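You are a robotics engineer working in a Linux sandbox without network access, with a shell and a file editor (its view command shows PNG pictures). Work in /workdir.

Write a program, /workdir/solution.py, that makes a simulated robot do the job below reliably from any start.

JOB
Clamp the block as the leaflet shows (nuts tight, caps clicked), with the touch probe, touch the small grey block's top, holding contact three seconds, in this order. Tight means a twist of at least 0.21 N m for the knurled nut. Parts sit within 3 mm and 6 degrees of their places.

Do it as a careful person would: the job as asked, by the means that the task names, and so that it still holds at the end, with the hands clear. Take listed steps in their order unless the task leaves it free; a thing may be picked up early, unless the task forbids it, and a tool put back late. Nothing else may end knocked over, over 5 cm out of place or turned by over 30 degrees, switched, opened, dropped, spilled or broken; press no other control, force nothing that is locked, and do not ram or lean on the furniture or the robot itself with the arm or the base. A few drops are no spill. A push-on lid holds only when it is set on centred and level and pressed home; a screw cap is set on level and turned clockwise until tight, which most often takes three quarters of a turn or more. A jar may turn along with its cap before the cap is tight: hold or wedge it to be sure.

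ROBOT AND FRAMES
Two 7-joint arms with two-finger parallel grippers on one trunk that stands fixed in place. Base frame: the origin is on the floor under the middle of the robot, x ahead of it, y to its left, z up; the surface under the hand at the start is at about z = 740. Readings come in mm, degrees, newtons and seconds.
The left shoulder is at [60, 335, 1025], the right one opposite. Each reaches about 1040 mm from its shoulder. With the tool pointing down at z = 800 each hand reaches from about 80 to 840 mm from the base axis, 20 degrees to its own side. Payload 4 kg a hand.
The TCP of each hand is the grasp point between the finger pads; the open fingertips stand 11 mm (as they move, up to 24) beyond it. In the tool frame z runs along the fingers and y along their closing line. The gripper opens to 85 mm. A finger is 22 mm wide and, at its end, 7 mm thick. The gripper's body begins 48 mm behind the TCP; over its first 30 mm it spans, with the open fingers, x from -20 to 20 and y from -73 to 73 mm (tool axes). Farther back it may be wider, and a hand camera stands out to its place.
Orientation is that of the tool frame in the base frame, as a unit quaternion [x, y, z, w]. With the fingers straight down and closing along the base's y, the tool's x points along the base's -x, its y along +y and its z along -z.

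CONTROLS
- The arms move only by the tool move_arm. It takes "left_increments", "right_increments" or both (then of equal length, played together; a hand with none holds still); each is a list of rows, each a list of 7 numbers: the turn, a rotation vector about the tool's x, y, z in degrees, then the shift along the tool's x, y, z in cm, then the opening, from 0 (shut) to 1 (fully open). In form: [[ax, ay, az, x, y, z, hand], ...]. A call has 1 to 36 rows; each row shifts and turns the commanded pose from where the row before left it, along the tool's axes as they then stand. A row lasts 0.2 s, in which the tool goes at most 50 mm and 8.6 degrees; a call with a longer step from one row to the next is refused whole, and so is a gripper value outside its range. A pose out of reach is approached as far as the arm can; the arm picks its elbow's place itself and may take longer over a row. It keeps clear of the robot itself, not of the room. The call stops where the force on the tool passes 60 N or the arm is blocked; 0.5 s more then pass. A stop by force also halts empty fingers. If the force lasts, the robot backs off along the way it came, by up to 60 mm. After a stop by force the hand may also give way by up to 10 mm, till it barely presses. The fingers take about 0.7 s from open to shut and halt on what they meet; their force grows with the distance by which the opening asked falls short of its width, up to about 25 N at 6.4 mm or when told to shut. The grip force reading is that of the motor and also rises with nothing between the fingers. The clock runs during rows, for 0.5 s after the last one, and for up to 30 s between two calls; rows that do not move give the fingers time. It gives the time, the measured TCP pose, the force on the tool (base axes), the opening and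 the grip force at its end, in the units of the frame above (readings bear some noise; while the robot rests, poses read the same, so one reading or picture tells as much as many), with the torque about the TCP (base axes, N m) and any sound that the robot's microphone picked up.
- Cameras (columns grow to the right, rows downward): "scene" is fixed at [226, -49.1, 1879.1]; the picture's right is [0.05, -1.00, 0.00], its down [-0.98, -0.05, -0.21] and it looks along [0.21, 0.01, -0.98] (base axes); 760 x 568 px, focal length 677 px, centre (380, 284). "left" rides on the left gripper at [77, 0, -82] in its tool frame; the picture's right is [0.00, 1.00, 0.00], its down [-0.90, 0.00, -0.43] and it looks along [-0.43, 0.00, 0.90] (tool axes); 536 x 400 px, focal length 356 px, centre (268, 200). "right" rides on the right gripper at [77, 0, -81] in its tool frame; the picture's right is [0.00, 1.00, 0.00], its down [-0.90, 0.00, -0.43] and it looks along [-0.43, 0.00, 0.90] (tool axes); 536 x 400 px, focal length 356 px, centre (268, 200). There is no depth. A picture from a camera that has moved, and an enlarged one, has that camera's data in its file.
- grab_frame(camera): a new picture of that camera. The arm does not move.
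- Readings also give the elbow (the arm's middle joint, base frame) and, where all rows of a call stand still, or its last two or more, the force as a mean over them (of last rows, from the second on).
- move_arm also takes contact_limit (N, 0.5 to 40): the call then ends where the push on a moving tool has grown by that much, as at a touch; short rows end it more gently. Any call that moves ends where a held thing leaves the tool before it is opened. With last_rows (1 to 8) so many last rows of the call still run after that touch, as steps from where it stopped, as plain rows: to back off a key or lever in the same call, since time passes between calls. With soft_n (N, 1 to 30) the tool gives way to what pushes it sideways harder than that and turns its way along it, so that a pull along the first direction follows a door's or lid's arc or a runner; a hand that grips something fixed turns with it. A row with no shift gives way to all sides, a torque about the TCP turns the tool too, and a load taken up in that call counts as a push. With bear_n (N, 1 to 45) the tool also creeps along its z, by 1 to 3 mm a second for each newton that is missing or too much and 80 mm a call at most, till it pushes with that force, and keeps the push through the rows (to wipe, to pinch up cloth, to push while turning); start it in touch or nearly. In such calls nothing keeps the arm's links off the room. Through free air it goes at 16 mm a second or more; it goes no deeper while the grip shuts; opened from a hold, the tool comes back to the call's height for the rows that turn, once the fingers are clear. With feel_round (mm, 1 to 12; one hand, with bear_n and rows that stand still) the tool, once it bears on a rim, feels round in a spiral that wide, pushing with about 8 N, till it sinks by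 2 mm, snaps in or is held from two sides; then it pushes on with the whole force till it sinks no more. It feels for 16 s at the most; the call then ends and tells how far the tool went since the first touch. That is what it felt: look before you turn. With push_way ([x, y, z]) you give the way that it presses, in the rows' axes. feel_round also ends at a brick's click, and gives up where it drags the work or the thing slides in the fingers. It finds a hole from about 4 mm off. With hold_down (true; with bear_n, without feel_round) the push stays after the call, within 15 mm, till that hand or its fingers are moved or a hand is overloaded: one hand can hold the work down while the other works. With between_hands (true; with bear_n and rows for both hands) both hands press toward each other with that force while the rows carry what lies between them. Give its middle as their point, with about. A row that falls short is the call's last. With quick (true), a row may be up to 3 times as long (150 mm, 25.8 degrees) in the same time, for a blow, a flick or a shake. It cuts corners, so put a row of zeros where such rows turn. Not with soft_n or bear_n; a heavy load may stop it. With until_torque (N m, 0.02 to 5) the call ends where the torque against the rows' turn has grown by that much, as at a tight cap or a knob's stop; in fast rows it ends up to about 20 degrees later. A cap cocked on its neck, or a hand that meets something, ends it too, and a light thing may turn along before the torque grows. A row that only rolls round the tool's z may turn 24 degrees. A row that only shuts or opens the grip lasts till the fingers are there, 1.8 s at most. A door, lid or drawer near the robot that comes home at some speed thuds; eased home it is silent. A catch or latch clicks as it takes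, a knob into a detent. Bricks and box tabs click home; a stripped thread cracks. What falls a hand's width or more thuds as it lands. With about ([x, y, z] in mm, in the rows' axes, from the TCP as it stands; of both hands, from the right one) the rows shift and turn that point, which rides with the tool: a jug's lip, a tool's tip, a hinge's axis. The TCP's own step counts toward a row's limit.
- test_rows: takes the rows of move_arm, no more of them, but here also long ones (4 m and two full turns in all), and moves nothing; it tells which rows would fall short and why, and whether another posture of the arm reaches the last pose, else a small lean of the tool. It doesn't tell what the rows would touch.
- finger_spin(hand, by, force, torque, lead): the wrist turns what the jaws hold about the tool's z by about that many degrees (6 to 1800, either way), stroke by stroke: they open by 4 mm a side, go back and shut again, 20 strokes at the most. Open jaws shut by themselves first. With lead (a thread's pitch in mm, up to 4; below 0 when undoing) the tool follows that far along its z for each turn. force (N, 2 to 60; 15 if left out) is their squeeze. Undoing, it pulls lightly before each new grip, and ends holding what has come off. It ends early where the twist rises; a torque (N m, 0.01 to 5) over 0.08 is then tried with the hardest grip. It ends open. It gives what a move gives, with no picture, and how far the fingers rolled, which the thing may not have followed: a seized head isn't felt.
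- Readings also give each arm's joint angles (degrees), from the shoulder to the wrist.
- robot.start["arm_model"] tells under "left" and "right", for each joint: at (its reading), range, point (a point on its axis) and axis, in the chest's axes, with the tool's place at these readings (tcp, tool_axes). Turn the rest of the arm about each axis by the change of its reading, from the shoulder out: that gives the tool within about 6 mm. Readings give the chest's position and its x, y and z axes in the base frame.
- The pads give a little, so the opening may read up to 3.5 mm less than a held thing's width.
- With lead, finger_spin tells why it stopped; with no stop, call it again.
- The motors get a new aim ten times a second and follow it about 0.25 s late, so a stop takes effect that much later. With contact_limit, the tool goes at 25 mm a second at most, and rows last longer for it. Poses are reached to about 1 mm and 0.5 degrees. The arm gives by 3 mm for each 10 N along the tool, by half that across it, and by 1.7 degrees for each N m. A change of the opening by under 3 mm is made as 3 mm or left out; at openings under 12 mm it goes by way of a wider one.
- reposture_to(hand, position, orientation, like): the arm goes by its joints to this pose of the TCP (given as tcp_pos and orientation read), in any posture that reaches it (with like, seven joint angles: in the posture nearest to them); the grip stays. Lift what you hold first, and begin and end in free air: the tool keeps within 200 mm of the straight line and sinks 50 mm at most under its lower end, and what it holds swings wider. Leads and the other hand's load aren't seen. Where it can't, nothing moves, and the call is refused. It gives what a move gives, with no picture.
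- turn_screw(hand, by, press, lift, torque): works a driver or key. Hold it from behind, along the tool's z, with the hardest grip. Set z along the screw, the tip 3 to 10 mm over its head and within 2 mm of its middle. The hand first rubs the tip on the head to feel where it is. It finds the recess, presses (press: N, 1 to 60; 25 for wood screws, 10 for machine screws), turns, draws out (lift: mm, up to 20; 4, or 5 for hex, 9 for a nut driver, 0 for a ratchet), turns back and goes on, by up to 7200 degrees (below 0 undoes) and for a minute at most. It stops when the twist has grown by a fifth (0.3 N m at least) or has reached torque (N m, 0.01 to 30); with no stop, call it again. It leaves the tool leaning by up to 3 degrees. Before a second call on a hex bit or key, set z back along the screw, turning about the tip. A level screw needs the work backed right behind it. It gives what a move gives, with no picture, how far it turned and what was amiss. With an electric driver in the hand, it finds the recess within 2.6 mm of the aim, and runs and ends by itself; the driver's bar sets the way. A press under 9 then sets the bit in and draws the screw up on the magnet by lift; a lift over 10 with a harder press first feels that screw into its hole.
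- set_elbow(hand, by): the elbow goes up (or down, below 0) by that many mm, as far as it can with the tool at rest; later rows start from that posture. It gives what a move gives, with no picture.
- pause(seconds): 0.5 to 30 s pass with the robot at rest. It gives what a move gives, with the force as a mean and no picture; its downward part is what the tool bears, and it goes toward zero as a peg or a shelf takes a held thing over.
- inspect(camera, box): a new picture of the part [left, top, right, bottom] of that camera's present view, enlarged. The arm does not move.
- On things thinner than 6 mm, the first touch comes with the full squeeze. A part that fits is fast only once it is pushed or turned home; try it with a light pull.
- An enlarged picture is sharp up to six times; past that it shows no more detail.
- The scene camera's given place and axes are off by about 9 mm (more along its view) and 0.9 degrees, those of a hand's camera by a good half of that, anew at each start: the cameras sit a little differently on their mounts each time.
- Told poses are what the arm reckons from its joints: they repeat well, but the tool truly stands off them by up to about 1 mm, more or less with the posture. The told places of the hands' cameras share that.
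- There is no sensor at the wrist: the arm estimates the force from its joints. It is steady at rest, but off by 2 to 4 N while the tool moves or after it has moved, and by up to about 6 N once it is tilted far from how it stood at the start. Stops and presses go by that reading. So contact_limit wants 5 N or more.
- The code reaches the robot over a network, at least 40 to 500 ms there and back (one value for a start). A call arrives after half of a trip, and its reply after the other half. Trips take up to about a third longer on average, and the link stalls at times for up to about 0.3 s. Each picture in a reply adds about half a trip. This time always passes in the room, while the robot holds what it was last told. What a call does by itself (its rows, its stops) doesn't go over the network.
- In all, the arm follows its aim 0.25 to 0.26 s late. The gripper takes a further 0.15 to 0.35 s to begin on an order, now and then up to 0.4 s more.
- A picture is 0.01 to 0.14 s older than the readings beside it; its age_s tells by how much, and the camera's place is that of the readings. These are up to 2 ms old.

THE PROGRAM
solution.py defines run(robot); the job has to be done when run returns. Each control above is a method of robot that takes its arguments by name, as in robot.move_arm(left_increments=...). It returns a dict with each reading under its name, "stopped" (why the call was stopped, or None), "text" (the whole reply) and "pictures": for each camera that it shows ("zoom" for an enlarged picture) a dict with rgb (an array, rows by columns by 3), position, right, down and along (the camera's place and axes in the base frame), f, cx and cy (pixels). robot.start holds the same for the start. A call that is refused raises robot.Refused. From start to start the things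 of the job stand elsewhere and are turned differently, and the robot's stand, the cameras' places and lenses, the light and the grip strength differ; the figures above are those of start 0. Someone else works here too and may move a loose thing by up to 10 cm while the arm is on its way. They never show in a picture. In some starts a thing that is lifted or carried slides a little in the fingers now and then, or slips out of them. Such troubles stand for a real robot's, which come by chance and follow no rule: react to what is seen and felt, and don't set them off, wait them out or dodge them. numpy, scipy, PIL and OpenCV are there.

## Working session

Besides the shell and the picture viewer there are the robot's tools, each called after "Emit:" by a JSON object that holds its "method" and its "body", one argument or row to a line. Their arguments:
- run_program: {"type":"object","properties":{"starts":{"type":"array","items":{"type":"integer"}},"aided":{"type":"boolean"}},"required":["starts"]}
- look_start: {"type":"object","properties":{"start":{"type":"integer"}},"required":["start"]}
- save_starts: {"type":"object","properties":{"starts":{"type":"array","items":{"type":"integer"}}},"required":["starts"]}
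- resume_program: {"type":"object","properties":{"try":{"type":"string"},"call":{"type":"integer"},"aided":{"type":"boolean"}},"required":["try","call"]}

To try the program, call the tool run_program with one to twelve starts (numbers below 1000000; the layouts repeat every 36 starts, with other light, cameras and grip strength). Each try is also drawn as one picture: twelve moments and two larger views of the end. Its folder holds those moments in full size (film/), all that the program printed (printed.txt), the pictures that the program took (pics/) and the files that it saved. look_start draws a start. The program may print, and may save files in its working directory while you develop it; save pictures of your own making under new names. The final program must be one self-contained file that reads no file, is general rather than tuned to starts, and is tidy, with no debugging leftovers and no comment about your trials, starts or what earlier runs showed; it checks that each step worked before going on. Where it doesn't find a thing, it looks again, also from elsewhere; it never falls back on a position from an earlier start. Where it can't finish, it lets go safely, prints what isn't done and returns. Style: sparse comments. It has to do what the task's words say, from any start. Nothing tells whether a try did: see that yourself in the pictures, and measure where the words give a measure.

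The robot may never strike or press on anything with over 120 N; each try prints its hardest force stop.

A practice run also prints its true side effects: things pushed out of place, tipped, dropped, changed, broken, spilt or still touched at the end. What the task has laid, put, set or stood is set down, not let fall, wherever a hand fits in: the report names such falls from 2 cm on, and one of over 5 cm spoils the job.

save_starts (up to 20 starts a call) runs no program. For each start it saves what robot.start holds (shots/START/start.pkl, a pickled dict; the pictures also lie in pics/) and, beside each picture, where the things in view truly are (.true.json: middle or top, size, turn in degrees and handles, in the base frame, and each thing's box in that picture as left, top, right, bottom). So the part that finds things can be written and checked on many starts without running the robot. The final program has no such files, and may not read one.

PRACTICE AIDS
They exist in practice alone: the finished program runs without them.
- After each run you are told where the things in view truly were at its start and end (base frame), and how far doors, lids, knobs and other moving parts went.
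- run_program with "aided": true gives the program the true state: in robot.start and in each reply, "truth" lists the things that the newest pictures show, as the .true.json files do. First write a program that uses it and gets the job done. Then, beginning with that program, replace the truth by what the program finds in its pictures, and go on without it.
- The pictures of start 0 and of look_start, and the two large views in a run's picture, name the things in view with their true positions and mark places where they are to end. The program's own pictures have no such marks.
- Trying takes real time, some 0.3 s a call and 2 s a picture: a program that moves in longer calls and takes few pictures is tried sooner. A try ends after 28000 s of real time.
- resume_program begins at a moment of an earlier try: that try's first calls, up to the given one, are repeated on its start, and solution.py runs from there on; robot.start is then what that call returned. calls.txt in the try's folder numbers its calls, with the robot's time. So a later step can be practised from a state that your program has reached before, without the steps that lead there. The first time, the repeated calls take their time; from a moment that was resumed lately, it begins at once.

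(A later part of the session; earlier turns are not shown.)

View /workdir/v/a.png

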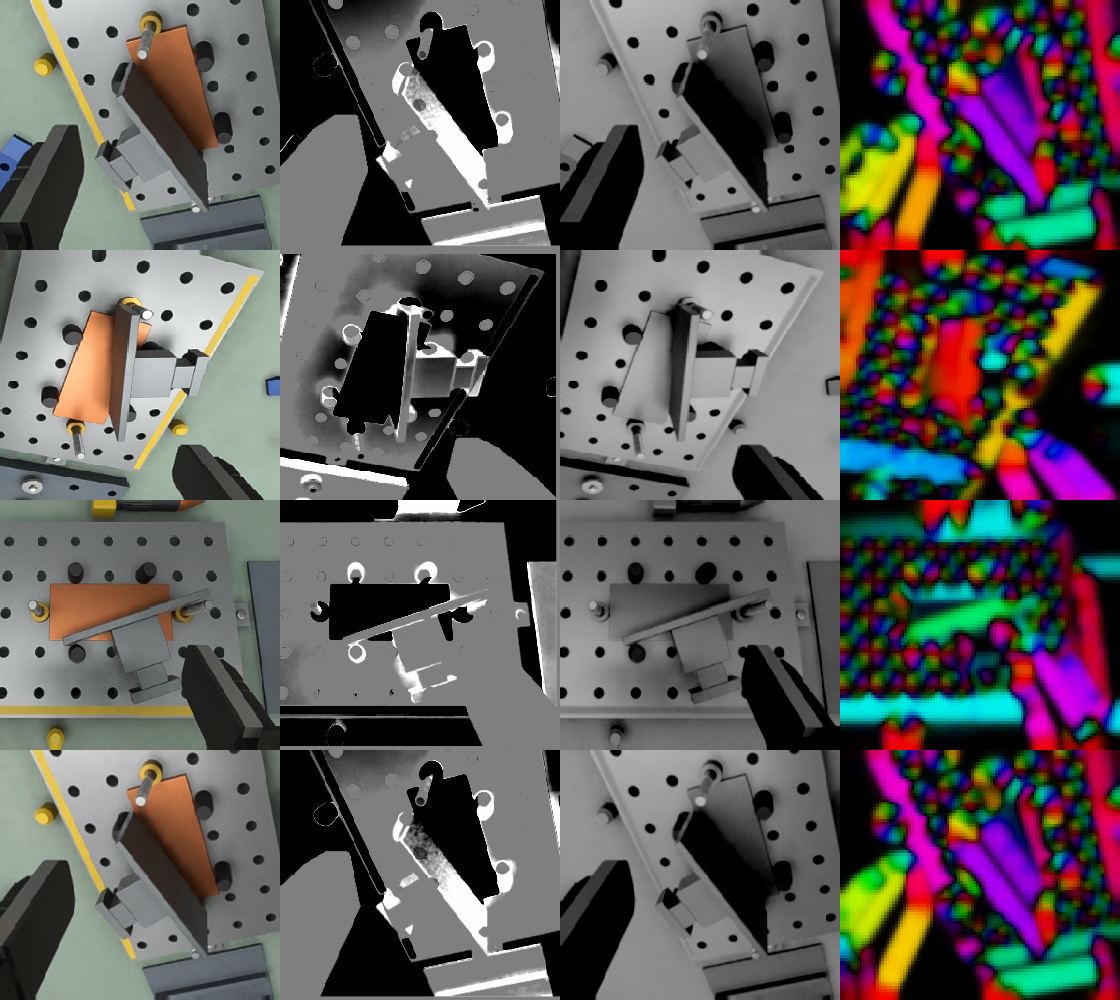

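```bash
cd /workdir && wc -l src/*.py && ls && ls runs | tail -20
```

```text
   103 src/a_geom.py
   181 src/b_shapes.py
   201 src/c_view.py
    52 src/c_zrelief.py
   110 src/d_plate.py
   245 src/e_fit.py
    37 src/g_hand.py
   196 src/h_arm.py
   306 src/i_bench.py
   240 src/j_plan.py
   216 src/k_scout.py
   194 src/l_hands.py
   279 src/m_job.py
  2360 total
__pycache__
bak
base.py
build.py
crop.py
data.py
dev.py
devsol.py
ed.py
final.py
lg
pics
rig.py
runs
shots
sol.py
solution.py
src
start0
t1.py
t10.py
t11.py
t12.py
t13.py
t14.py
t15.py
t16.py
t17.py
t18.py
t19.py
t2.py
t20.py
t21.py
t22.py
t23.py
t24.py
t3.py
t4.py
t5.py
t6.py
t7.py
t8.py
t9.py
tile.py
v
013_start25
013_start28
013_start29
013_start31
013_start32
013_start34
014_start0
014_start1
014_start2
014_start3
015_start0
015_start1
015_start2
015_start3
015_start5
015_start6
016_start13
016_start2
016_start7
016_start9
```

```bash
cd /workdir && cat src/a_geom.py src/b_shapes.py src/c_view.py
```

```text
"""Builds the clamping fixture from its leaflet, then touches the block with the probe.

Lengths are in mm and angles in degrees. A pose is a 4 x 4 matrix in the base frame.
"""
import copy
import itertools
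from collections import namedtuple
from functools import cached_property, lru_cache

import cv2
import numpy as np
from scipy import ndimage
from scipy.optimize import least_squares
from scipy.spatial import ConvexHull
from scipy.spatial.transform import Rotation

X, Y, Z = np.eye(3)
SIDES = ("left", "right")


def unit(v):
    return v / max(np.linalg.norm(v), 1e-12)


def turn(axis, degrees):
    x, y, z = unit(np.asarray(axis, float))
    k = np.array([[0, -z, y], [z, 0, -x], [-y, x, 0]])
    a = np.radians(degrees)
    return np.eye(3) + np.sin(a) * k + (1 - np.cos(a)) * k @ k


def from_rotvec(degrees):
    return turn(degrees, np.linalg.norm(degrees))


def to_rotvec(rot):
    v = np.array([rot[2, 1] - rot[1, 2], rot[0, 2] - rot[2, 0], rot[1, 0] - rot[0, 1]]) / 2
    cos = (np.trace(rot) - 1) / 2
    if cos < -0.9:
        return Rotation.from_matrix(rot).as_rotvec(degrees=True)
    return unit(v) * np.degrees(np.arctan2(np.linalg.norm(v), cos))


def angle(a, b):
    return np.degrees(np.arccos(np.clip(unit(a) @ unit(b), -1, 1)))


def swing(a, b):
    """The shortest rotation that takes direction a to direction b."""
    axis = np.cross(a, b)
    if np.linalg.norm(axis) < 1e-9:
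        axis = np.cross(a, X if abs(unit(a)[0]) < 0.9 else Y)
    return turn(axis, angle(a, b))


def pose(position=(0, 0, 0), rot=np.eye(3)):
    m = np.eye(4)
    m[:3, :3], m[:3, 3] = rot, position
    return m


def inverse(m):
    return pose(-m[:3, :3].T @ m[:3, 3], m[:3, :3].T)


def apply(m, points):
    return np.asarray(points, float) @ m[:3, :3].T + m[:3, 3]


def shifted(m, by):
    return pose(m[:3, 3] + by, m[:3, :3])


def nudge(six):
    return pose(six[:3], from_rotvec(np.asarray(six[3:6])))


def blend(a, b, share):
    rot = from_rotvec(share * to_rotvec(b[:3, :3] @ a[:3, :3].T)) @ a[:3, :3]
    return pose(a[:3, 3] + share * (b[:3, 3] - a[:3, 3]), rot)


def apart(a, b):
    return np.linalg.norm(a[:3, 3] - b[:3, 3]), np.linalg.norm(to_rotvec(a[:3, :3] @ b[:3, :3].T))


def heading(v):
    return np.degrees(np.arctan2(v[1], v[0]))


def wrap(degrees, period=360):
    return (degrees + period / 2) % period - period / 2


def circle(count):
    a = np.arange(count) * 2 * np.pi / count
    return np.c_[np.cos(a), np.sin(a), np.zeros(count)]


def downward(yaw):
    """Fingers straight down; yaw is the heading of the side that carries the camera."""
    return turn(Z, yaw) @ np.diag([1.0, -1.0, -1.0])



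# ---------------------------------------------------------------- shapes

class Piece:
    """A convex solid of one colour."""

    def __init__(self, colour, corners):
        self.colour, self.corners = colour, corners
        self.hull = ConvexHull(corners)
        self.planes = np.unique(self.hull.equations.round(5), axis=0)

    def edge_samples(self, spacing):
        """Rows of point, direction, the normals on both sides and length."""
        rows = []
        for i, neighbours in enumerate(self.hull.neighbors):
            for k, j in enumerate(neighbours):
                one, other = self.hull.equations[[i, j], :3]
                if j > i and one @ other < 0.9999:
                    a, b = self.corners[np.delete(self.hull.simplices[i], k)]
                    length = np.linalg.norm(b - a)
                    count = max(1, round(length / spacing))
                    rows += [np.r_[a + (b - a) * (n + 0.5) / count, (b - a) / length, one, other, length / count]
                             for n in range(count)]
        return np.array(rows)

    def face_samples(self, spacing):
        """Rows of point and normal, spread evenly over the surface."""
        a, b, c = self.corners[self.hull.simplices].transpose(1, 0, 2)
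        total = np.cumsum(np.linalg.norm(np.cross(b - a, c - a), axis=1) / 2)
        face = np.searchsorted(total, np.arange(spacing ** 2 / 2, total[-1], spacing ** 2))
        shares = np.arange(1, len(face) + 1)[:, None] * [0.7549, 0.5698] % 1
        shares = np.where(shares.sum(1, keepdims=True) > 1, 1 - shares, shares)
        points = a[face] + shares[:, :1] * (b - a)[face] + shares[:, 1:] * (c - a)[face]
        return np.c_[points, self.hull.equations[face, :3]]

    def blocks(self, points, eye):
        """Which of the lines from points to eye pass through the piece."""
        outside = points @ self.planes[:, :3].T + self.planes[:, 3] + 0.02
        rate = (eye - points) @ self.planes[:, :3].T + 1e-9
        share = -outside / rate
        return np.where(rate < 0, share, 0).max(1) < np.where(rate > 0, share, 1).min(1)


def lathe(colour, *profile, at=(0, 0, 0), sides=24):
    """A round piece from pairs of height and radius."""
    return Piece(colour, np.concatenate([circle(sides) * radius + Z * z + at for z, radius in profile]))


def box(colour, x, y, z):
    return Piece(colour, np.array(list(itertools.product(x, y, z)), float))


def prism(colour, section, y):
    """A piece whose section in x and z is drawn out along y."""
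    return Piece(colour, np.array([(x, side, z) for x, z in section for side in y], float))


def mouth(z, radius, at=(0, 0, 0)):
    """The opening of a bore, as a film on the face at height z."""
    return lathe(None, (z - 0.06, radius), (z + 0.06, radius), at=at, sides=16)


class Shape:
    """A kind of thing, as it stands when it is assembled; turns is its symmetry about z (0 if round)."""

    def __init__(self, name, pieces, turns=0, spacing=3.0):
        self.name, self.pieces, self.turns, self.spacing = name, pieces, turns, spacing
        self.solids = [piece for piece in pieces if piece.colour]
        self.corners = np.concatenate([piece.corners for piece in self.solids])
        self.middle = (self.corners.min(0) + self.corners.max(0)) / 2
        self.radius = np.linalg.norm(self.corners - self.middle, axis=1).max()
        self.height = self.corners[:, 2].max()
        self.colours = list(dict.fromkeys(piece.colour for piece in self.solids))

    @cached_property
    def edges(self):
        return np.concatenate([piece.edge_samples(self.spacing) for piece in self.pieces])

    @cached_property
    def faces(self):
        rows = [piece.face_samples(1.3 * self.spacing) for piece in self.solids]
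        return np.concatenate([np.c_[r, np.full(len(r), self.colours.index(piece.colour))]
                               for r, piece in zip(rows, self.solids)])

    def distance(self, points):
        """About how far points are outside the shape; below 0 inside."""
        return np.min([(points @ piece.planes[:, :3].T + piece.planes[:, 3]).max(1) for piece in self.solids], 0)

    def blocks(self, points, eye):
        return np.any([piece.blocks(points, eye) for piece in self.pieces], 0)

    def seen_from(self, eye):
        """The edge samples that an eye sees, each with a weight, and the face samples."""
        sight = eye - self.edges[:, :3]
        one, other = self.edges[:, 6:9], self.edges[:, 9:12]
        fronts = (np.sum(sight * one, 1) > 0).astype(int) + (np.sum(sight * other, 1) > 0)
        bend = 1 - np.sum(one * other, 1)
        edges = np.c_[self.edges, np.where(fronts == 1, 1, np.minimum(bend, 0.8))]
        edges = edges[((fronts == 1) | ((fronts == 2) & (bend > 0.2))) & (edges[:, 12] > 0.3)]
        faces = self.faces[np.sum((eye - self.faces[:, :3]) * self.faces[:, 3:6], 1) > 0]
        if len(self.pieces) > 1:
            clear = ~self.blocks(np.r_[edges[:, :3], faces[:, :3]], eye)
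            edges, faces = edges[clear[:len(edges)]], faces[clear[len(edges):]]
        return edges, faces

    @lru_cache(maxsize=20000)
    def seen_along(self, direction):
        """As seen_from, for a rounded direction."""
        return self.seen_from(self.middle + 400 * unit(np.array(direction) + [0.01, 0.02, 0.03]))


class Thing:
    """A shape at a pose; match (up to 1) and score tell how well the pictures bear it out.

    failed lists the closing lines with which a hand did not get hold of it.
    """

    def __init__(self, shape, where):
        self.shape, self.pose, self.match, self.score = shape, where, 1.0, 0.0
        self.examined, self.failed = False, []

    @cached_property
    def middle(self):
        return apply(self.pose, self.shape.middle)

    @property
    def corners(self):
        return apply(self.pose, self.shape.corners)

    @property
    def tilt(self):
        return angle(self.pose[:3, 2], Z)

    def distance(self, point):
        return self.shape.distance(apply(inverse(self.pose), point)[None])[0]

    def blocks(self, points, eye):
        back = inverse(self.pose)
        return self.shape.blocks(apply(back, points), apply(back, eye))


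BENCH_Z = 740.0
PLATE_THICKNESS = 18.0
PITCH = 35.0
HOLE_RADIUS = 5.3
HOLES = np.array([(i * PITCH, j * PITCH, 0) for i in range(-2, 3) for j in range(-3, 4) if (i, abs(j)) != (0, 2)])
STUD_HEIGHT = 58.0
STEM_LENGTH = 15.0
RACK_HOLES = [(-73, y, 0) for y in (-69, -23, 23, 69)] + [(-27, y, 0) for y in (-69, -23)]
RACK_PEGS = [(21, y, 0) for y in (-69, -23, 23, 69)] + [(-27, y, 0) for y in (23, 69)]

PLATE = Shape("fixture plate", [box("steel", (-90, 90), (-125, 125), (-PLATE_THICKNESS, 0)),
                                box("steel", (-12, 12), (-147, 147), (-PLATE_THICKNESS, -10))], 2, 12)
HOLE = Shape("hole", [lathe("black", (-0.1, HOLE_RADIUS), (0, HOLE_RADIUS), sides=12)])
STUD = Shape("stud", [lathe("steel", (0, 4), (STUD_HEIGHT - 0.9, 4), (STUD_HEIGHT, 3.1), sides=16)], 0, 4)
RACK = Shape("parts rack", [box("grey", (-88, 88), (-86, 86), (0, 18))]
             + [mouth(18, HOLE_RADIUS, at) for at in RACK_HOLES], 1, 12)
PEG = Shape("peg", [lathe("steel", (0, 3.5), (16, 3.5), sides=8)])
BOSS = Shape("boss", [lathe("steel", (0, 7.5), (7, 7.5), sides=12)])
RAILS = Shape("rail rack", [box("grey", (-72, 72), (-64, 64), (0, 4))]
              + [box("grey", (-68, 68), (y - 3.5, y + 3.5), (4, 12)) for y in (-20, 20)], 2, 10)
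HOLDER = Shape("probe holder", [lathe("grey", (0, 30), (6.5, 30)), lathe("grey", (6.5, 19), (54, 19)), mouth(54, 14)], 0, 7)
CAN = Shape("can", [lathe("pale", (0, 28), (96, 28)), mouth(96, 24)], 0, 7)

PIN = Shape("locating pin", [lathe("black", (0, 4), (1.1, 5), (STEM_LENGTH, 5)),
                             lathe("black", (STEM_LENGTH, 8), (35, 8), (41, 6))])
POST = Shape("heel post", [lathe("red", (0, 3.7), (1.3, 5), (STEM_LENGTH, 5)),
                           lathe("red", (STEM_LENGTH, 9), (15.5, 9.5), (26.2, 9.5), (26.7, 9))])
BUSH = Shape("brass bush", [lathe("brass", (0, 8.3), (0.5, 8.8), (10.9, 8.8), (11.4, 8.3)), mouth(0, 5), mouth(11.4, 5)])
WASHER = Shape("washer", [lathe("steel", (0, 10.9), (0.4, 11.3), (3.6, 11.3), (4, 10.9)), mouth(0, 5), mouth(4, 5)])
NUT = Shape("knurled nut", [lathe("black", (0, 8.7), (6, 8.7)), lathe("black", (6, 15.2), (15.4, 15.2), (16, 14.6)),
                            mouth(0, 5.1), mouth(16, 5.1)], 0, 4)
CAP = Shape("spatter cap", [lathe("yellow", (0, 8), (13, 8), (16, 5)), mouth(0, 6)])
STRAP = Shape("strap clamp", [prism("blue", [(-46, 0), (-46, 11.8), (14, 11.8), (32, 3.8), (32, 0)], (-11, 11)),
                              mouth(0, 4.9), mouth(11.8, 4.9)], 1, 5)
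COPPER = Shape("copper plate", [box("copper", (-60, 60), (-26, 26), (0, 6))], 2, 7)
BLOCK = Shape("grey block", [box("grey", (-60, 60), (-25.8, 25.8), (0, 6)), box("grey", (-20, 20), (-10, 10), (6, 40)),
                             box("grey", (-13.4, 13.4), (-7.3, 7.3), (40, 54)), box("grey", (-20, 20), (-10, 10), (54, 62))], 2, 7)
PROBE = Shape("touch probe", [lathe("copper", (0, 1.8), (24.5, 12), (30, 12)), lathe("black", (30, 12.7), (98, 12.7)),
                              box("yellow", (-12.6, 12.6), (-16.6, 16.6), (98, 122.4))], 2, 6)


# ---------------------------------------------------------------- pictures

HUES = {"red": (6, 18, 0.3), "copper": (44, 16, 0.22), "gold": (77, 15, 0.25), "blue": (232, 35, 0.2)}
SHADED = {"yellow": "gold", "brass": "gold", "steel": "pale", "grey": "pale"}


def ramp(values, low, high):
    return np.clip((values - low) / (high - low), 0, 1)


def mat_tone(rgb):
    """The logarithm of the green mat's colour in a picture, which sets white balance and exposure."""
    tone = np.log(cv2.blur(np.asarray(rgb, np.float32), (7, 7)) + 4).reshape(-1, 3)
    green = tone[:, 1] - (tone[:, 0] + tone[:, 2]) / 2
    likely = tone[(green > 0.06) & (green < 0.2) & (tone[:, 0] - tone[:, 1] < -0.02) & (tone[:, 1] > 4)]
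    return np.median(likely if len(likely) else tone, 0)


class View:
    """A picture with its camera; fix (on the mount) and shift (in the room) correct the told camera.

    free is 0 where the picture shows the hand or a thing that is already known, and plain is 1 where it shows
    the furniture.
    """

    def __init__(self, picture, fix=np.eye(4), shift=np.zeros(3), mat=None):
        self.rgb = np.ascontiguousarray(picture["rgb"], np.uint8)
        axes = np.array([picture["right"], picture["down"], picture["along"]], float).T
        u, _, vt = np.linalg.svd(axes)
        self.told = pose(picture["position"], u @ vt)
        self.f = float(picture["f"])
        self.centre = np.array([picture["cx"], picture["cy"]], float) - 0.5
        self.size = np.array(self.rgb.shape[1::-1])
        self.free = np.ones(self.rgb.shape[:2], np.float32)
        self.plain = np.zeros(self.rgb.shape[:2], np.float32)
        self.softness = 0.7 if self.f < 500 else 1.0
        self.mat = mat
        self.correct(fix, shift)

    def correct(self, fix, shift=np.zeros(3)):
        self.pose = shifted(self.told @ fix, shift)
        self.eye = self.pose[:3, 3]

    def resampled(self, factor, corner, size):
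        move = np.array([[factor, 0, -corner[0]], [0, factor, -corner[1]]])
        rgb = self.rgb if factor > 0.8 else cv2.GaussianBlur(self.rgb, (0, 0), 0.4 / factor)
        right, down, along = self.pose[:3, :3].T
        cx, cy = self.centre * factor - corner + 0.5
        part = View(dict(rgb=cv2.warpAffine(rgb, move, size, borderMode=cv2.BORDER_REPLICATE), position=self.eye,
                         right=right, down=down, along=along, f=self.f * factor, cx=cx, cy=cy), mat=self.mat)
        part.free, part.plain = (cv2.warpAffine(mask, move, size) for mask in (self.free, self.plain))
        part.softness = max(0.7, self.softness * factor)
        return part

    def without(self, things):
        """The view with some more things struck from it."""
        view = copy.copy(self) if things else self
        view.free = self.free * ~self.outline(things, 1)
        return view

    def halved(self):
        return self.resampled(0.5, np.zeros(2), self.size // 2)

    def around(self, point, radius, scale=np.inf):
        """The part of the picture round a point, with at most scale pixels to the mm."""
        factor = min(1.0, scale / self.scale(point))
        half = 1.25 * radius * self.scale(point) * factor + 5
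        low = np.floor(np.clip(self.project(point) * factor - half, -4, self.size * factor - 4))
        high = np.ceil(np.clip(self.project(point) * factor + half, low + 8, self.size * factor + 4))
        return self.resampled(factor, low, (high - low).astype(int))

    def project(self, points):
        local = (np.asarray(points, float) - self.eye) @ self.pose[:3, :3]
        return self.centre + self.f * local[..., :2] / np.maximum(local[..., 2:], 1.0)

    def ray(self, pixels):
        flat = (np.asarray(pixels, float) - self.centre) / self.f
        return np.concatenate([flat, np.ones_like(flat[..., :1])], -1) @ self.pose[:3, :3].T

    def at_height(self, pixels, z):
        rays = self.ray(pixels)
        return self.eye + rays * (z - self.eye[2]) / rays[..., 2:]

    def behind(self, x):
        """A mask of where the picture shows the bench's plane beyond x."""
        return self.at_height(np.indices(self.size).T, BENCH_Z)[..., 0] > x

    def scale(self, points):
        return self.f / np.maximum((points - self.eye) @ self.pose[:3, 2], 1.0)

    def sample(self, pixels, image):
        grid = np.asarray(pixels, np.float32)
        if grid.size == 0:
            return np.zeros(grid.shape[:-1] + image.shape[2:], np.float32)
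        values = cv2.remap(image, grid if grid.ndim == 3 else grid.reshape(1, -1, 2), None, cv2.INTER_LINEAR)
        return values.reshape(grid.shape[:-1] + image.shape[2:])

    def shows(self, pixels):
        return self.sample(pixels, self.free) > 0.99

    def level(self, image, grid, z):
        """An image laid out on a grid at height z."""
        axes = np.c_[Y * grid.step, X * grid.step, np.r_[grid.low, z] - self.eye]
        lens = np.array([[self.f, 0, self.centre[0]], [0, self.f, self.centre[1]], [0, 0, 1]])
        return cv2.warpPerspective(image, lens @ self.pose[:3, :3].T @ axes, grid.shape[::-1],
                                   flags=cv2.INTER_LINEAR | cv2.WARP_INVERSE_MAP)

    def outline(self, things, grow=0):
        """A mask of the things' silhouettes."""
        mask = np.zeros(self.free.shape, np.uint8)
        for thing in things:
            for piece in thing.shape.solids:
                corners = apply(thing.pose, piece.corners)
                if self.scale(corners).min() < self.f / 5:
                    pixels = np.clip(self.project(corners), -3000, 3000)
                    cv2.fillConvexPoly(mask, cv2.convexHull(np.round(pixels * 8).astype(np.int32)), 1, shift=3)
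        return cv2.dilate(mask, disc(grow).astype(np.uint8)) > 0

    @cached_property
    def light(self):
        return cv2.transform(self.rgb.astype(np.float32), np.full((1, 3), 1 / 3))

    @cached_property
    def contrast(self):
        """Lightness and two hues, weighted so that a step in any of them counts alike."""
        mix = np.array([[1 / 3, 1 / 3, 1 / 3], [1, -1, 0], [0, -1, 1]], np.float32)
        return cv2.transform(cv2.GaussianBlur(cv2.log(self.rgb + np.float32(25)), (0, 0), 0.6), mix)

    def edge_ways(self, blur):
        """Cosine and sine of twice each pixel's edge direction, near 0 where there is no edge."""
        dx, dy = (cv2.Sobel(self.contrast, -1, *order, scale=1 / 8) for order in ((1, 0), (0, 1)))
        xx, yy, xy = (cv2.GaussianBlur(cv2.transform(a * b, np.ones((1, 3))), (0, 0), blur)
                      for a, b in ((dx, dx), (dy, dy), (dx, dy)))
        return np.array([xx - yy, 2 * xy]) / (xx + yy + 0.05 ** 2)

    @cached_property
    def tones(self):
        """Lightness against the mat; redness, yellowness and vividness against neutral grey; hue; greenness."""
        logs = cv2.split(cv2.log(cv2.GaussianBlur(self.rgb + np.float32(4), (0, 0), 0.7)))
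        r, g, b = (channel - float(mat) for channel, mat in zip(logs, self.mat))
        red, yellow = r - g - 0.11, g - b + 0.10
        vivid, hue = cv2.cartToPolar(red, yellow, angleInDegrees=True)
        return (r + g + b) / 3, red, yellow, vivid, hue, ramp(yellow - red, 0.05, 0.15) * ramp(red, 0.0, -0.05)

    def likeness(self, colour):
        """How well each pixel fits a named colour, from 0 to 1."""
        light, red, yellow, vivid, hue, green = self.tones
        if colour in HUES:
            middle, width, least = HUES[colour]
            return ramp(np.abs(wrap(hue - middle)), 1.3 * width, 0.6 * width) * ramp(vivid, 0.7 * least, 1.2 * least)
        if colour in ("brass", "yellow"):
            pure = ramp(vivid + 0.55 * light, 0.68, 0.92)
            return self.likeness("gold") * (0.35 + 0.65 * (pure if colour == "yellow" else 1 - pure))
        pale = ramp(vivid, 0.3, 0.2)
        if colour == "pale":
            return pale * (1 - 0.6 * green)
        if colour == "black":
            return ramp(vivid, 0.45, 0.3) * np.maximum(ramp(light, -0.75, -1.15), (1 - green) * ramp(light, -0.1, -0.3))
        if colour == "grey":
            return pale * np.maximum((1 - green) * ramp(light, 0.45, 0.25), ramp(light, -0.6, -0.9))
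        if colour == "steel":
            return pale * (1 - green) * ramp(light, -0.45, 0.1)
        if colour == "paper":
            return pale * ramp(yellow, 0.02, 0.06) * ramp(red, -0.04, 0.0) * ramp(light, -0.1, 0.05)
        wood = ramp(np.abs(hue - 56), 16, 10) * ramp(vivid, 0.25, 0.35) * ramp(light, 0.4, 0.2)
        return np.maximum(green * ramp(vivid, 0.35, 0.25) * ramp(light, -1.0, -0.7), wood)

    def evidence(self, colour):
        """From 1 where a thing of this colour shows to -1 where none can be."""
        return (self.likeness(colour) * (2 - self.plain * (colour in ("black", "grey"))) - 1) * self.free


def strike(views, things, grow=1):
    for view in views:
        view.free[view.outline(things, grow)] = 0


def disc(radius):
    n = int(np.ceil(radius))
    y, x = np.mgrid[-n:n + 1, -n:n + 1]
    return (np.hypot(x, y) <= radius).astype(np.float32)


class Grid:
    """A level raster over the bench; rows run along x and columns along y."""

    def __init__(self, low, high, step):
        self.low, self.step = np.array(low, float), step
        self.shape = tuple(np.ceil((np.array(high) - self.low) / step).astype(int))

    def points(self, z):
        cells = np.stack(np.indices(self.shape), -1)
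        return np.concatenate([self.low + cells * self.step, np.full(self.shape + (1,), z)], -1)

    def cell(self, xy):
        return (np.asarray(xy)[..., :2] - self.low) / self.step

    def place(self, cell):
        return self.low + np.asarray(cell) * self.step
```

```bash
cd /workdir && cat src/c_zrelief.py src/d_plate.py src/e_fit.py src/g_hand.py
```

```text
class Relief:
    """The height of the highest thing over each cell of a grid."""

    def __init__(self, things, grid):
        self.grid, self.heights = grid, np.full(grid.shape, BENCH_Z, np.float32)
        for thing in things:
            for piece in thing.shape.solids:
                self.add(piece, thing.pose)

    def add(self, piece, where):
        corners = apply(where, piece.corners)
        cells = self.grid.cell(corners)
        low = np.maximum(np.floor(cells.min(0)).astype(int), 0)
        high = np.minimum(np.ceil(cells.max(0)).astype(int) + 1, self.grid.shape)
        if np.any(high <= low):
            return
        inside = np.zeros(high - low, np.uint8)
        cv2.fillConvexPoly(inside, cv2.convexHull(np.round((cells - low)[:, ::-1] * 16).astype(np.int32)), 1, shift=4)
        x, y = (self.grid.low[k] + np.arange(low[k], high[k]) * self.grid.step for k in (0, 1))
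        top = np.full(inside.shape, corners[:, 2].max())
        for a, b, c, d in piece.planes @ inverse(where):
            if c > 0.15:
                top = np.minimum(top, (-d - a * x[:, None] - b * y) / c)
        patch = self.heights[low[0]:high[0], low[1]:high[1]]
        np.maximum(patch, top, out=patch, where=inside > 0)

    def drill(self, holes):
        for hole in holes:
            column, row = np.round(self.grid.cell(hole[:3, 3])[::-1] * 16).astype(int)
            cv2.circle(self.heights, (column, row), int(16 * HOLE_RADIUS / self.grid.step), BENCH_Z, -1, shift=4)
        return self

    def widened(self, by):
        """The relief with everything on it wider by so many mm; below 0, narrower."""
        other = Relief([], self.grid)
        other.heights = (cv2.dilate if by > 0 else cv2.erode)(self.heights, disc(abs(by) / self.grid.step + 0.3).astype(np.uint8))
        return other

    def at(self, points):
        rows, columns = (np.clip(((points[..., k] - self.grid.low[k]) / self.grid.step + 0.5).astype(int), 0, self.grid.shape[k] - 1)
                         for k in (0, 1))
        return self.heights[rows, columns]

    def above(self, points):
        """How far the lowest of the points is above the relief."""
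        return (points[..., 2] - self.at(points)).min(-1)

    def under(self, thing):
        """How far a thing would have to sink to rest on the relief."""
        return self.above(apply(thing.pose, thing.shape.edges[:, :3]))

# ---------------------------------------------------------------- the fixture plate

def dark_spots(view, grid, z):
    """How much each cell of a level grid looks like a hole, from 0 to 1."""
    light = np.log(view.level(view.light, grid, z) + 8)
    wide, core = disc(8 / grid.step).astype(np.uint8), disc(3 / grid.step)
    depth = cv2.filter2D(cv2.morphologyEx(light, cv2.MORPH_CLOSE, wide) - light, -1, core / core.sum())
    return np.clip(depth, 0, 0.6) / 0.6 * cv2.erode(view.level(view.free, grid, z), wide)


def find_plate(view):
    """The plate's pose from the lattice of its holes, and the share of holes that agree."""
    z = BENCH_Z + PLATE_THICKNESS
    grid = Grid((200, -500), (950, 600), 2.0)
    dark = dark_spots(view, grid, z)
    dark = (dark + cv2.dilate(dark, np.ones((3, 3), np.uint8))) / 2
    between = np.array([(i * PITCH, j * PITCH, 0) for i in np.arange(-1.5, 2) for j in np.arange(-2.5, 3)])
    n = int(130 / grid.step)
    best = (-1, None)
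    for yaw in np.arange(-30, 30.1, 1.5):
        lattice = np.zeros((2 * n + 1, 2 * n + 1), np.float32)
        for spots, weight in ((HOLES, 1), (between, -1)):
            cells = np.round(spots @ turn(Z, yaw).T / grid.step).astype(int) + n
            lattice[cells[:, 0], cells[:, 1]] = weight / len(HOLES)
        score = cv2.filter2D(dark, -1, lattice, borderType=cv2.BORDER_CONSTANT)
        cell = np.unravel_index(score.argmax(), score.shape)
        if score[cell] > best[0]:
            best = (score[cell], pose([*grid.place(cell), z], turn(Z, yaw)))
    return best[1], best[0]


def snap_to_lattice(view, plate):
    """The plate's pose moved by less than half a pitch so that it meets the holes of this view."""
    grid = Grid(plate[:2, 3] - 160, plate[:2, 3] + 160, 1.0)
    dark = dark_spots(view, grid, plate[2, 3])
    moves = np.array([(i, j, 0) for i in range(-16, 17) for j in range(-16, 17)])
    best = (-1, plate)
    for yaw in (0, -1, 1, -2, 2):
        guess = plate @ pose(rot=turn(Z, yaw))
        cells = np.round(grid.cell(apply(guess, HOLES) + moves[:, None])).astype(int)
        score = dark[cells[..., 0], cells[..., 1]].sum(1)
        if score.max() > best[0] + 0.1:
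            best = (score.max(), shifted(guess, moves[score > score.max() - 0.2].mean(0)))
    return best[1]


def hole_pixel(view, centre):
    """Where the rim of the hole near centre is in the picture, or None if it is covered."""
    spokes, radii = circle(24), np.arange(2.0, 9.01, 0.125)
    for _ in range(3):
        pixels = view.project(centre + spokes[:, None] * radii[:, None])
        if not view.shows(pixels).all():
            return None
        profile = view.sample(pixels, view.light)
        slope = ndimage.gaussian_filter1d(profile, 5 / max(view.scale(centre), 1), axis=1, order=1)
        weight = np.maximum(slope - 0.6 * slope.max(1, keepdims=True), 0) + 1e-9
        rim = weight @ radii / weight.sum(1)
        fit = np.linalg.lstsq(np.c_[spokes[:, :2], np.ones(24)], rim, rcond=None)[0]
        centre = centre + [fit[0], fit[1], 0]
    rough = np.abs(rim - np.c_[spokes[:, :2], np.ones(24)] @ fit).max()
    if rough > 0.6 or abs(fit[2] - HOLE_RADIUS) > 0.8 or profile[:, :8].mean() > 0.75 * profile[:, -8:].mean():
        return None
    return view.project(centre)


def plate_holes(view, plate):
    found = [(hole, hole_pixel(view, apply(plate, hole))) for hole in HOLES]
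    found = [(hole, pixel) for hole, pixel in found if pixel is not None]
    return np.array([f[0] for f in found]).reshape(-1, 3), np.array([f[1] for f in found]).reshape(-1, 2)


def calibrate(views, plate):
    """The camera's correction on its mount and the plate's pose, from views of the plate's holes."""
    state = np.r_[np.zeros(6), plate[:3, 3], heading(plate[:3, 0])]
    for first in (True, False):
        seen = []
        for view in views:
            view.correct(nudge(state[:6]))
            guess = pose(state[6:9], turn(Z, state[9]))
            holes, pixels = plate_holes(view, snap_to_lattice(view, guess) if first else guess)
            if len(holes) >= 6:
                seen.append((view, holes, pixels))
        if len(seen) < 4:
            return None

        def residuals(x):
            fix, where, out = nudge(x[:6]), pose(x[6:9], turn(Z, x[9])), [0.02 * x[:3]]
            for view, holes, pixels in seen:
                view.correct(fix)
                out.append(((view.project(apply(where, holes)) - pixels) / view.scale(x[6:9])).ravel())
            return np.concatenate(out)
        result = least_squares(residuals, state, loss="soft_l1", f_scale=0.4)
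        state = result.x
    if np.std(result.fun) > 0.7:
        return None
    return nudge(state[:6]), pose(state[6:9], turn(Z, state[9]))



def plate_error(view, plate):
    """How far from its place the plate's holes appear in a view, or None if too few show."""
    holes, pixels = plate_holes(view, plate)
    if len(holes) < 3:
        return None
    points = apply(plate, holes)

    def residuals(move):
        return np.r_[((view.project(points + move) - pixels) / view.scale(points)[:, None]).ravel(), 0.2 * move[2]]
    return least_squares(residuals, np.zeros(3), loss="soft_l1", f_scale=0.2).x


# ---------------------------------------------------------------- fitting shapes to pictures

LOOSE = (20, 20, 20, 30, 30, 30)
LEVEL = (20, 20, 20, 0, 0, 30)
STANDING = (20, 20, 0.03, 0, 0, 30)


def edge_lines(view, where, edges):
    """Points, pixels, picture normals and lengths as seen, of edge samples."""
    points = apply(where, edges[:, :3])
    pixels = view.project(points)
    along = view.project(points + 0.1 * edges[:, 3:6] @ where[:3, :3].T) - pixels
    size = np.linalg.norm(along, axis=1) + 1e-9
    normals = along[:, ::-1] * [1, -1] / size[:, None]
    return points, pixels, normals, edges[:, 12] * size * 10 / view.scale(points)


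def unhidden(points, view, others):
    clear = view.shows(view.project(points))
    if others and len(points):
        centre = points.mean(0)
        sight, spread = unit(centre - view.eye), np.linalg.norm(points - centre, axis=1).max()
        middles = np.array([other.middle for other in others]) - view.eye
        for other, off in zip(others, np.linalg.norm(np.cross(middles, sight), axis=1)):
            if off < other.shape.radius + spread:
                clear &= ~other.blocks(points - 0.7 * sight, view.eye)
    return clear


def edge_offsets(view, pixels, normals, reach, soft):
    """For each edge sample, how many pixels along its normal the picture's edge lies, and its strength."""
    step = max(0.5, reach / 12)
    span = np.arange(-np.ceil(reach / step) - 3, np.ceil(reach / step) + 4) * step
    profile = view.sample(pixels[:, None] + normals[:, None] * span[:, None], view.contrast)
    slope = ndimage.gaussian_filter1d(profile, max(1.0, soft / step), axis=1, order=1)
    strength = np.linalg.norm(slope, axis=2) * max(step, soft)
    inner = strength[:, 1:-1]
    peaks = (inner >= strength[:, :-2]) & (inner > strength[:, 2:])
    worth = peaks * inner * np.exp(-(span[1:-1] / reach) ** 2)
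    at, rows = worth.argmax(1) + 1, np.arange(len(pixels))
    before, top, after = strength[rows, at - 1], strength[rows, at], strength[rows, at + 1]
    shift = np.clip(0.5 * (before - after) / np.minimum(before - 2 * top + after, -1e-6), -0.5, 0.5)
    return span[at] + shift * step, top * peaks[rows, at - 1]


def refine(thing, views, others=(), reaches=(3, 2, 1.2, 0.7, 0.5), slack=LOOSE, axes=np.eye(3)):
    """The pose that lays the thing's edges on those of the pictures.

    slack tells how far its middle may go along the given axes and how far it may turn about them.
    """
    shape, where, moved = thing.shape, thing.pose, np.zeros(6)
    prior = 1 / np.maximum(slack, 1e-3) ** 2
    views = [view.around(thing.middle, shape.radius + 8) for view in views]
    for reach in reaches:
        middle, rows = apply(where, shape.middle), []
        for view in views:
            edges = shape.seen_from(apply(inverse(where), view.eye))[0]
            points, pixels, normals, lengths = edge_lines(view, where, edges)
            scale = view.scale(middle)
            offsets, strength = edge_offsets(view, pixels, normals, max(2.0, reach * scale), view.softness)
            planes = np.c_[normals, np.sum(normals * (view.centre - pixels), 1) / view.f] @ view.pose[:3, :3].T
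            error = 0.1 + 0.5 / scale
            weights = unhidden(points, view, others) * lengths * edges[:, 13] / shape.spacing / (1 + (0.03 / (strength + 1e-6)) ** 2)
            rows.append(np.c_[planes @ axes, np.radians(np.cross(points - middle, planes)) @ axes,
                              offsets / view.scale(points), weights / error ** 2,
                              np.full(len(points), max(0.4 * reach, 0.6 / scale))])
        rows = np.concatenate(rows)
        jacobian, offsets, weights, tolerance = rows[:, :6], *rows[:, 6:].T
        step = np.zeros(6)
        for widen in (2, 1.4, 1, 1):
            trust = weights / (1 + ((offsets - jacobian @ step) / (widen * tolerance)) ** 2) ** 2 / 4
            step = np.linalg.solve(jacobian.T * trust @ jacobian + np.diag(prior),
                                   jacobian.T @ (trust * offsets) - prior * moved)
        moved += step
        where = pose(middle + axes @ step[:3], from_rotvec(axes @ step[3:])) @ shifted(where, -middle)
    return Thing(shape, where)


class Witness:
    """One picture's evidence for a shape near a point, with edges blurred for a search in steps of that many mm.

    Of a shaded thing, as between the fingers, the lightness tells nothing.
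    """

    WAYS = np.array([[np.cos(a), np.sin(a)] for a in np.arange(8) * np.pi / 4], np.float32)

    def __init__(self, view, shape, point, reach, step=0.0, shaded=False):
        self.shape, self.rough = shape, step > 0
        self.view = view = view.around(point, shape.radius + reach, 2.4 / step if step else min(2.0, 90 / shape.radius))
        ways = view.edge_ways(max(0.7, 0.7 * step * view.scale(point)))
        edges = (np.tensordot(self.WAYS, ways, 1) - np.float32(0.3)) * view.free
        colours = [SHADED.get(colour, colour) for colour in shape.colours] if shaded else shape.colours
        layers = np.concatenate([edges, [view.evidence(colour) for colour in colours], [view.free]])
        self.margin = int(2 * reach * view.scale(point)) + 2
        self.layers = np.pad(layers, [(0, 0)] + [(2 * self.margin,) * 2] * 2)

    def template(self, where, others=()):
        """The layers, places and weights of the shape's samples, with the shape at where."""
        view, shape = self.view, self.shape
        sight = unit(view.eye - apply(where, shape.middle)) @ where[:3, :3]
        edges, faces = (shape.seen_along(tuple(np.round(sight * 8))) if self.rough
                        else shape.seen_from(apply(inverse(where), view.eye)))
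        if others:
            edges, faces = (rows[unhidden(apply(where, rows[:, :3]), view, others)] for rows in (edges, faces))
        _, pixels, normals, lengths = edge_lines(view, where, edges)
        ways = np.round(np.arctan2(normals[:, 1], normals[:, 0]) * 8 / np.pi) % 8
        areas = np.maximum(faces[:, 3:6] @ sight, 0) * 2.5 * shape.spacing ** 2 / shape.radius
        pixels = np.concatenate([pixels, view.project(apply(where, faces[:, :3]))])
        pixels = np.round(np.clip(pixels, -self.margin, view.size + self.margin - 1)) + 2 * self.margin
        return (np.concatenate([ways, 8 + faces[:, 6]]).astype(int), (pixels @ [1, self.layers.shape[2]]).astype(int),
                np.concatenate([lengths * edges[:, 13], areas]).astype(np.float32))

    def shifts(self, point, moves):
        """The unlike shifts in the layers that some moves from point make, and which of them each move makes."""
        shifts = np.round(np.clip(self.view.project(point + moves) - self.view.project(point), -self.margin, self.margin))
        return np.unique((shifts @ [1, self.layers.shape[2]]).astype(int), return_inverse=True)

    def weigh(self, where, shifts, same):
        """The evidence, in mm of edge, for the shape at where after each move."""
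        layers, places, weights = self.template(where)
        return (self.layers.take(layers * self.layers[0].size + places + shifts[:, None]) @ weights)[same]

    def verdict(self, where, others):
        """The evidence for the shape at where, and the most there could be."""
        layers, places, weights = self.template(where, others)
        return (self.layers.take(layers * self.layers[0].size + places) @ weights,
                self.layers[-1].take(places) @ (weights * np.where(layers < 8, 0.7, 1)))


def best_views(views, point, radius, count):
    """The views that show most of the place round point, from ways as different as can be."""
    rim = point + radius * np.r_[circle(8), [[0, 0, 0]] * 4]
    worth = {view: view.shows(view.project(rim)).mean() * min(view.scale(point), 2) ** 0.5 for view in views}
    chosen = []
    while len(chosen) < count and worth and max(worth.values()) > 0.1:
        chosen.append(max(worth, key=worth.get))
        del worth[chosen[-1]]
        for view in worth:
            worth[view] *= min(1, 0.3 + angle(view.eye - point, chosen[-1].eye - point) / 30)
    return chosen


def judge(thing, witnesses, others=()):
    score, most = np.sum([witness.verdict(thing.pose, others) for witness in witnesses], 0)
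    thing.match, thing.score = score / (most + thing.shape.radius), score / len(witnesses)
    return thing


def scan(shape, views, point, rotations, spread, step, allowed=None):
    """For each rotation the best of the allowed places for the shape's middle near point, the likeliest first."""
    witnesses = [Witness(view, shape, point, max(spread) + 2, step) for view in views]
    moves = np.stack(np.meshgrid(*[np.arange(-(r // step), r // step + 1) * step for r in spread]), -1).reshape(-1, 3)
    moves = moves[allowed(point + moves)] if allowed else moves
    shifts = [witness.shifts(point, moves) for witness in witnesses]
    found = []
    for rot in rotations if len(moves) else []:
        where = pose(point - rot @ shape.middle, rot)
        score = sum(witness.weigh(where, *shift) for witness, shift in zip(witnesses, shifts)) / len(views)
        found.append(Thing(shape, shifted(where, moves[score.argmax()])))
        found[-1].score = score.max()
    return likeliest(found)


def likeliest(things):
    return sorted(things, key=lambda thing: -thing.score)


def unlike(things, count, degrees, distance=np.inf):
    """The first so many things that differ from each other by that turn or that distance."""
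    kept = []
    for thing in things:
        if len(kept) < count and all(turned(thing.shape, thing.pose, other.pose) > degrees
                                     or np.linalg.norm(thing.middle - other.middle) > distance for other in kept):
            kept.append(thing)
    return kept


def levelled(thing):
    """The thing turned about its middle so that its z is plumb."""
    up = Z if thing.tilt < 90 else -Z
    return Thing(thing.shape, pose(thing.middle, swing(thing.pose[:3, 2], up)) @ shifted(thing.pose, -thing.middle))


def polish(guesses, views, tries, ground, others=(), reach=4.0):
    """The best of some unlike guesses once they are refined; a thing is likelier to stand level and to rest on the ground."""
    shape, fits = guesses[0].shape, []
    witnesses = [Witness(view, shape, guesses[0].middle, 16) for view in views]
    parts = [witness.view for witness in witnesses]
    reaches = np.array([1, 0.7, 0.5, 0.35, 0.25]) * reach

    def enter(thing, bonus):
        judge(thing, witnesses, others)
        credit = bonus - 0.04 * np.clip(abs(ground.under(thing)) - 1.5, 0, 8)
        thing.score += credit * abs(thing.score)
        thing.match += credit * abs(thing.match)
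        fits.append(thing)
    for guess in unlike(guesses, tries, 32):
        if abs(guess.pose[2, 2]) > 0.85:
            level = refine(levelled(guess), parts, others, reaches[:3], LEVEL)
            drop = ground.under(level)
            if abs(drop) < 9:
                enter(refine(Thing(shape, shifted(level.pose, -drop * Z)), parts, others, reaches[1:], STANDING), 0.08)
            if abs(drop) > 2:
                enter(level, 0.04)
        if abs(guess.pose[2, 2]) < 0.999 or shape.turns:
            enter(refine(guess, parts, others, reaches), 0.0)
    return likeliest(fits)[0]


def turned(shape, one, other):
    """The angle between two poses of a shape, its symmetries aside."""
    if shape.turns == 0:
        between = angle(one[:3, 2], other[:3, 2])
        return min(between, 180 - between) if shape in (BUSH, WASHER) else between
    return min(apart(one @ pose(rot=turn(Z, 360 * k / shape.turns)), other)[1] for k in range(shape.turns))


@lru_cache(maxsize=None)
def attitudes(shape):
    """Rotations from which a fit finds any way that the shape may lie."""
    if shape is PROBE:
        return [turn(Z, yaw) @ turn(Y, 90 + pitch) @ turn(Z, roll)
                for yaw in range(0, 360, 12) for pitch in (0, -15, 15) for roll in (0, 90)]
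    if shape.turns:
        leans = [np.eye(3)] + [turn(axis, 13 * way) for axis in (X, Y) for way in (-1, 1)] * (shape in (BLOCK, STRAP))
        return [turn(Z, yaw) @ lean for yaw in range(0, 360 // shape.turns, 10) for lean in leans]
    rings = [(0, 1), (25, 8), (48, 14), (72, 20), (90, 24), (110, 16), (132, 12), (155, 8), (180, 1)]
    rings = rings[:5] if shape in (BUSH, WASHER) else rings
    return [turn(Z, 360 * k / count) @ turn(Y, tilt) for tilt, count in rings for k in range(count)]


@lru_cache(maxsize=None)
def tumbles(shape):
    """Rotations near to any way that a large part may have fallen."""
    tilts = np.arange(0, 91 if shape is COPPER else 181, 18)
    rolls = np.arange(0, 360 / shape.turns, 60 if shape is PROBE else 18)
    return [turn(Z, yaw) @ turn(Y, tilt) @ turn(Z, roll - yaw) for tilt in tilts for roll in rolls
            for yaw in np.linspace(0, 360, max(1, round(20 * np.sin(np.radians(tilt)))), endpoint=False)]


def wobbles(rot, degrees):
    """A rotation, and that rotation turned either way about each axis."""
    return [from_rotvec(np.array(by)) @ rot for by in itertools.product((0, -degrees, degrees), repeat=3)]


# ---------------------------------------------------------------- the gripper

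CAMERA_TILT = 25.55
MOUNT = pose((77.0, 0.0, -81.4), turn(Y, -CAMERA_TILT) @ turn(Z, 90))
FULL_GAP = 85.0
EMPTY_GAP = 3.0
PAD_WIDTH = 22.0


def fingertip(gap):
    """How far the fingertips stand beyond the TCP at this opening."""
    return 24.4 - 57.15 + np.sqrt(57.15 ** 2 - (gap / 2 - 5.2) ** 2)


def finger_pieces(gap):
    tip, pieces = fingertip(gap), []
    pad = [(0, 0, 11), (7, 0, 11), (11, 7, 11), (13.5, 24, 11), (14, 38, 11), (0, 38, 11)]
    link = [(0, 37, 14), (15, 36, 14), (28, 43, 19.5), (33, 52, 19.5), (0, 50, 19.5)]
    for side in (-1, 1):
        for section, extra in ((pad, []), (link, [(max(65, 59 + gap / 6), -62, 19.5), (20, -62, 19.5)])):
            rows = [(gap / 2 + out, tip - back, half) for out, back, half in section] + extra
            pieces.append(Piece("black", np.array([(x * half, side * y, z) for y, z, half in rows for x in (-1, 1)])))
    return pieces


@lru_cache(maxsize=None)
def fingers(gap):
    return Shape("fingers", finger_pieces(gap), spacing=2.3)


HAND_BODY = Shape("hand", [
    box("black", (-20, 20), (-73, 73), (-85, -62)), box("black", (-20, 20), (-40, 40), (-105, -47)),
    box("black", (-57, -20), (-20, 20), (-118, -81)), lathe("black", (-150, 40), (-90, 40), sides=12),
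    prism("black", [(30, -118), (66, -93), (88, -81), (98, -103), (75, -118)], (-24, 24)),
    box("black", (30, 78), (-46, 46), (-168, -136)), lathe("black", (-340, 60), (-150, 50), sides=12)], spacing=7)
```

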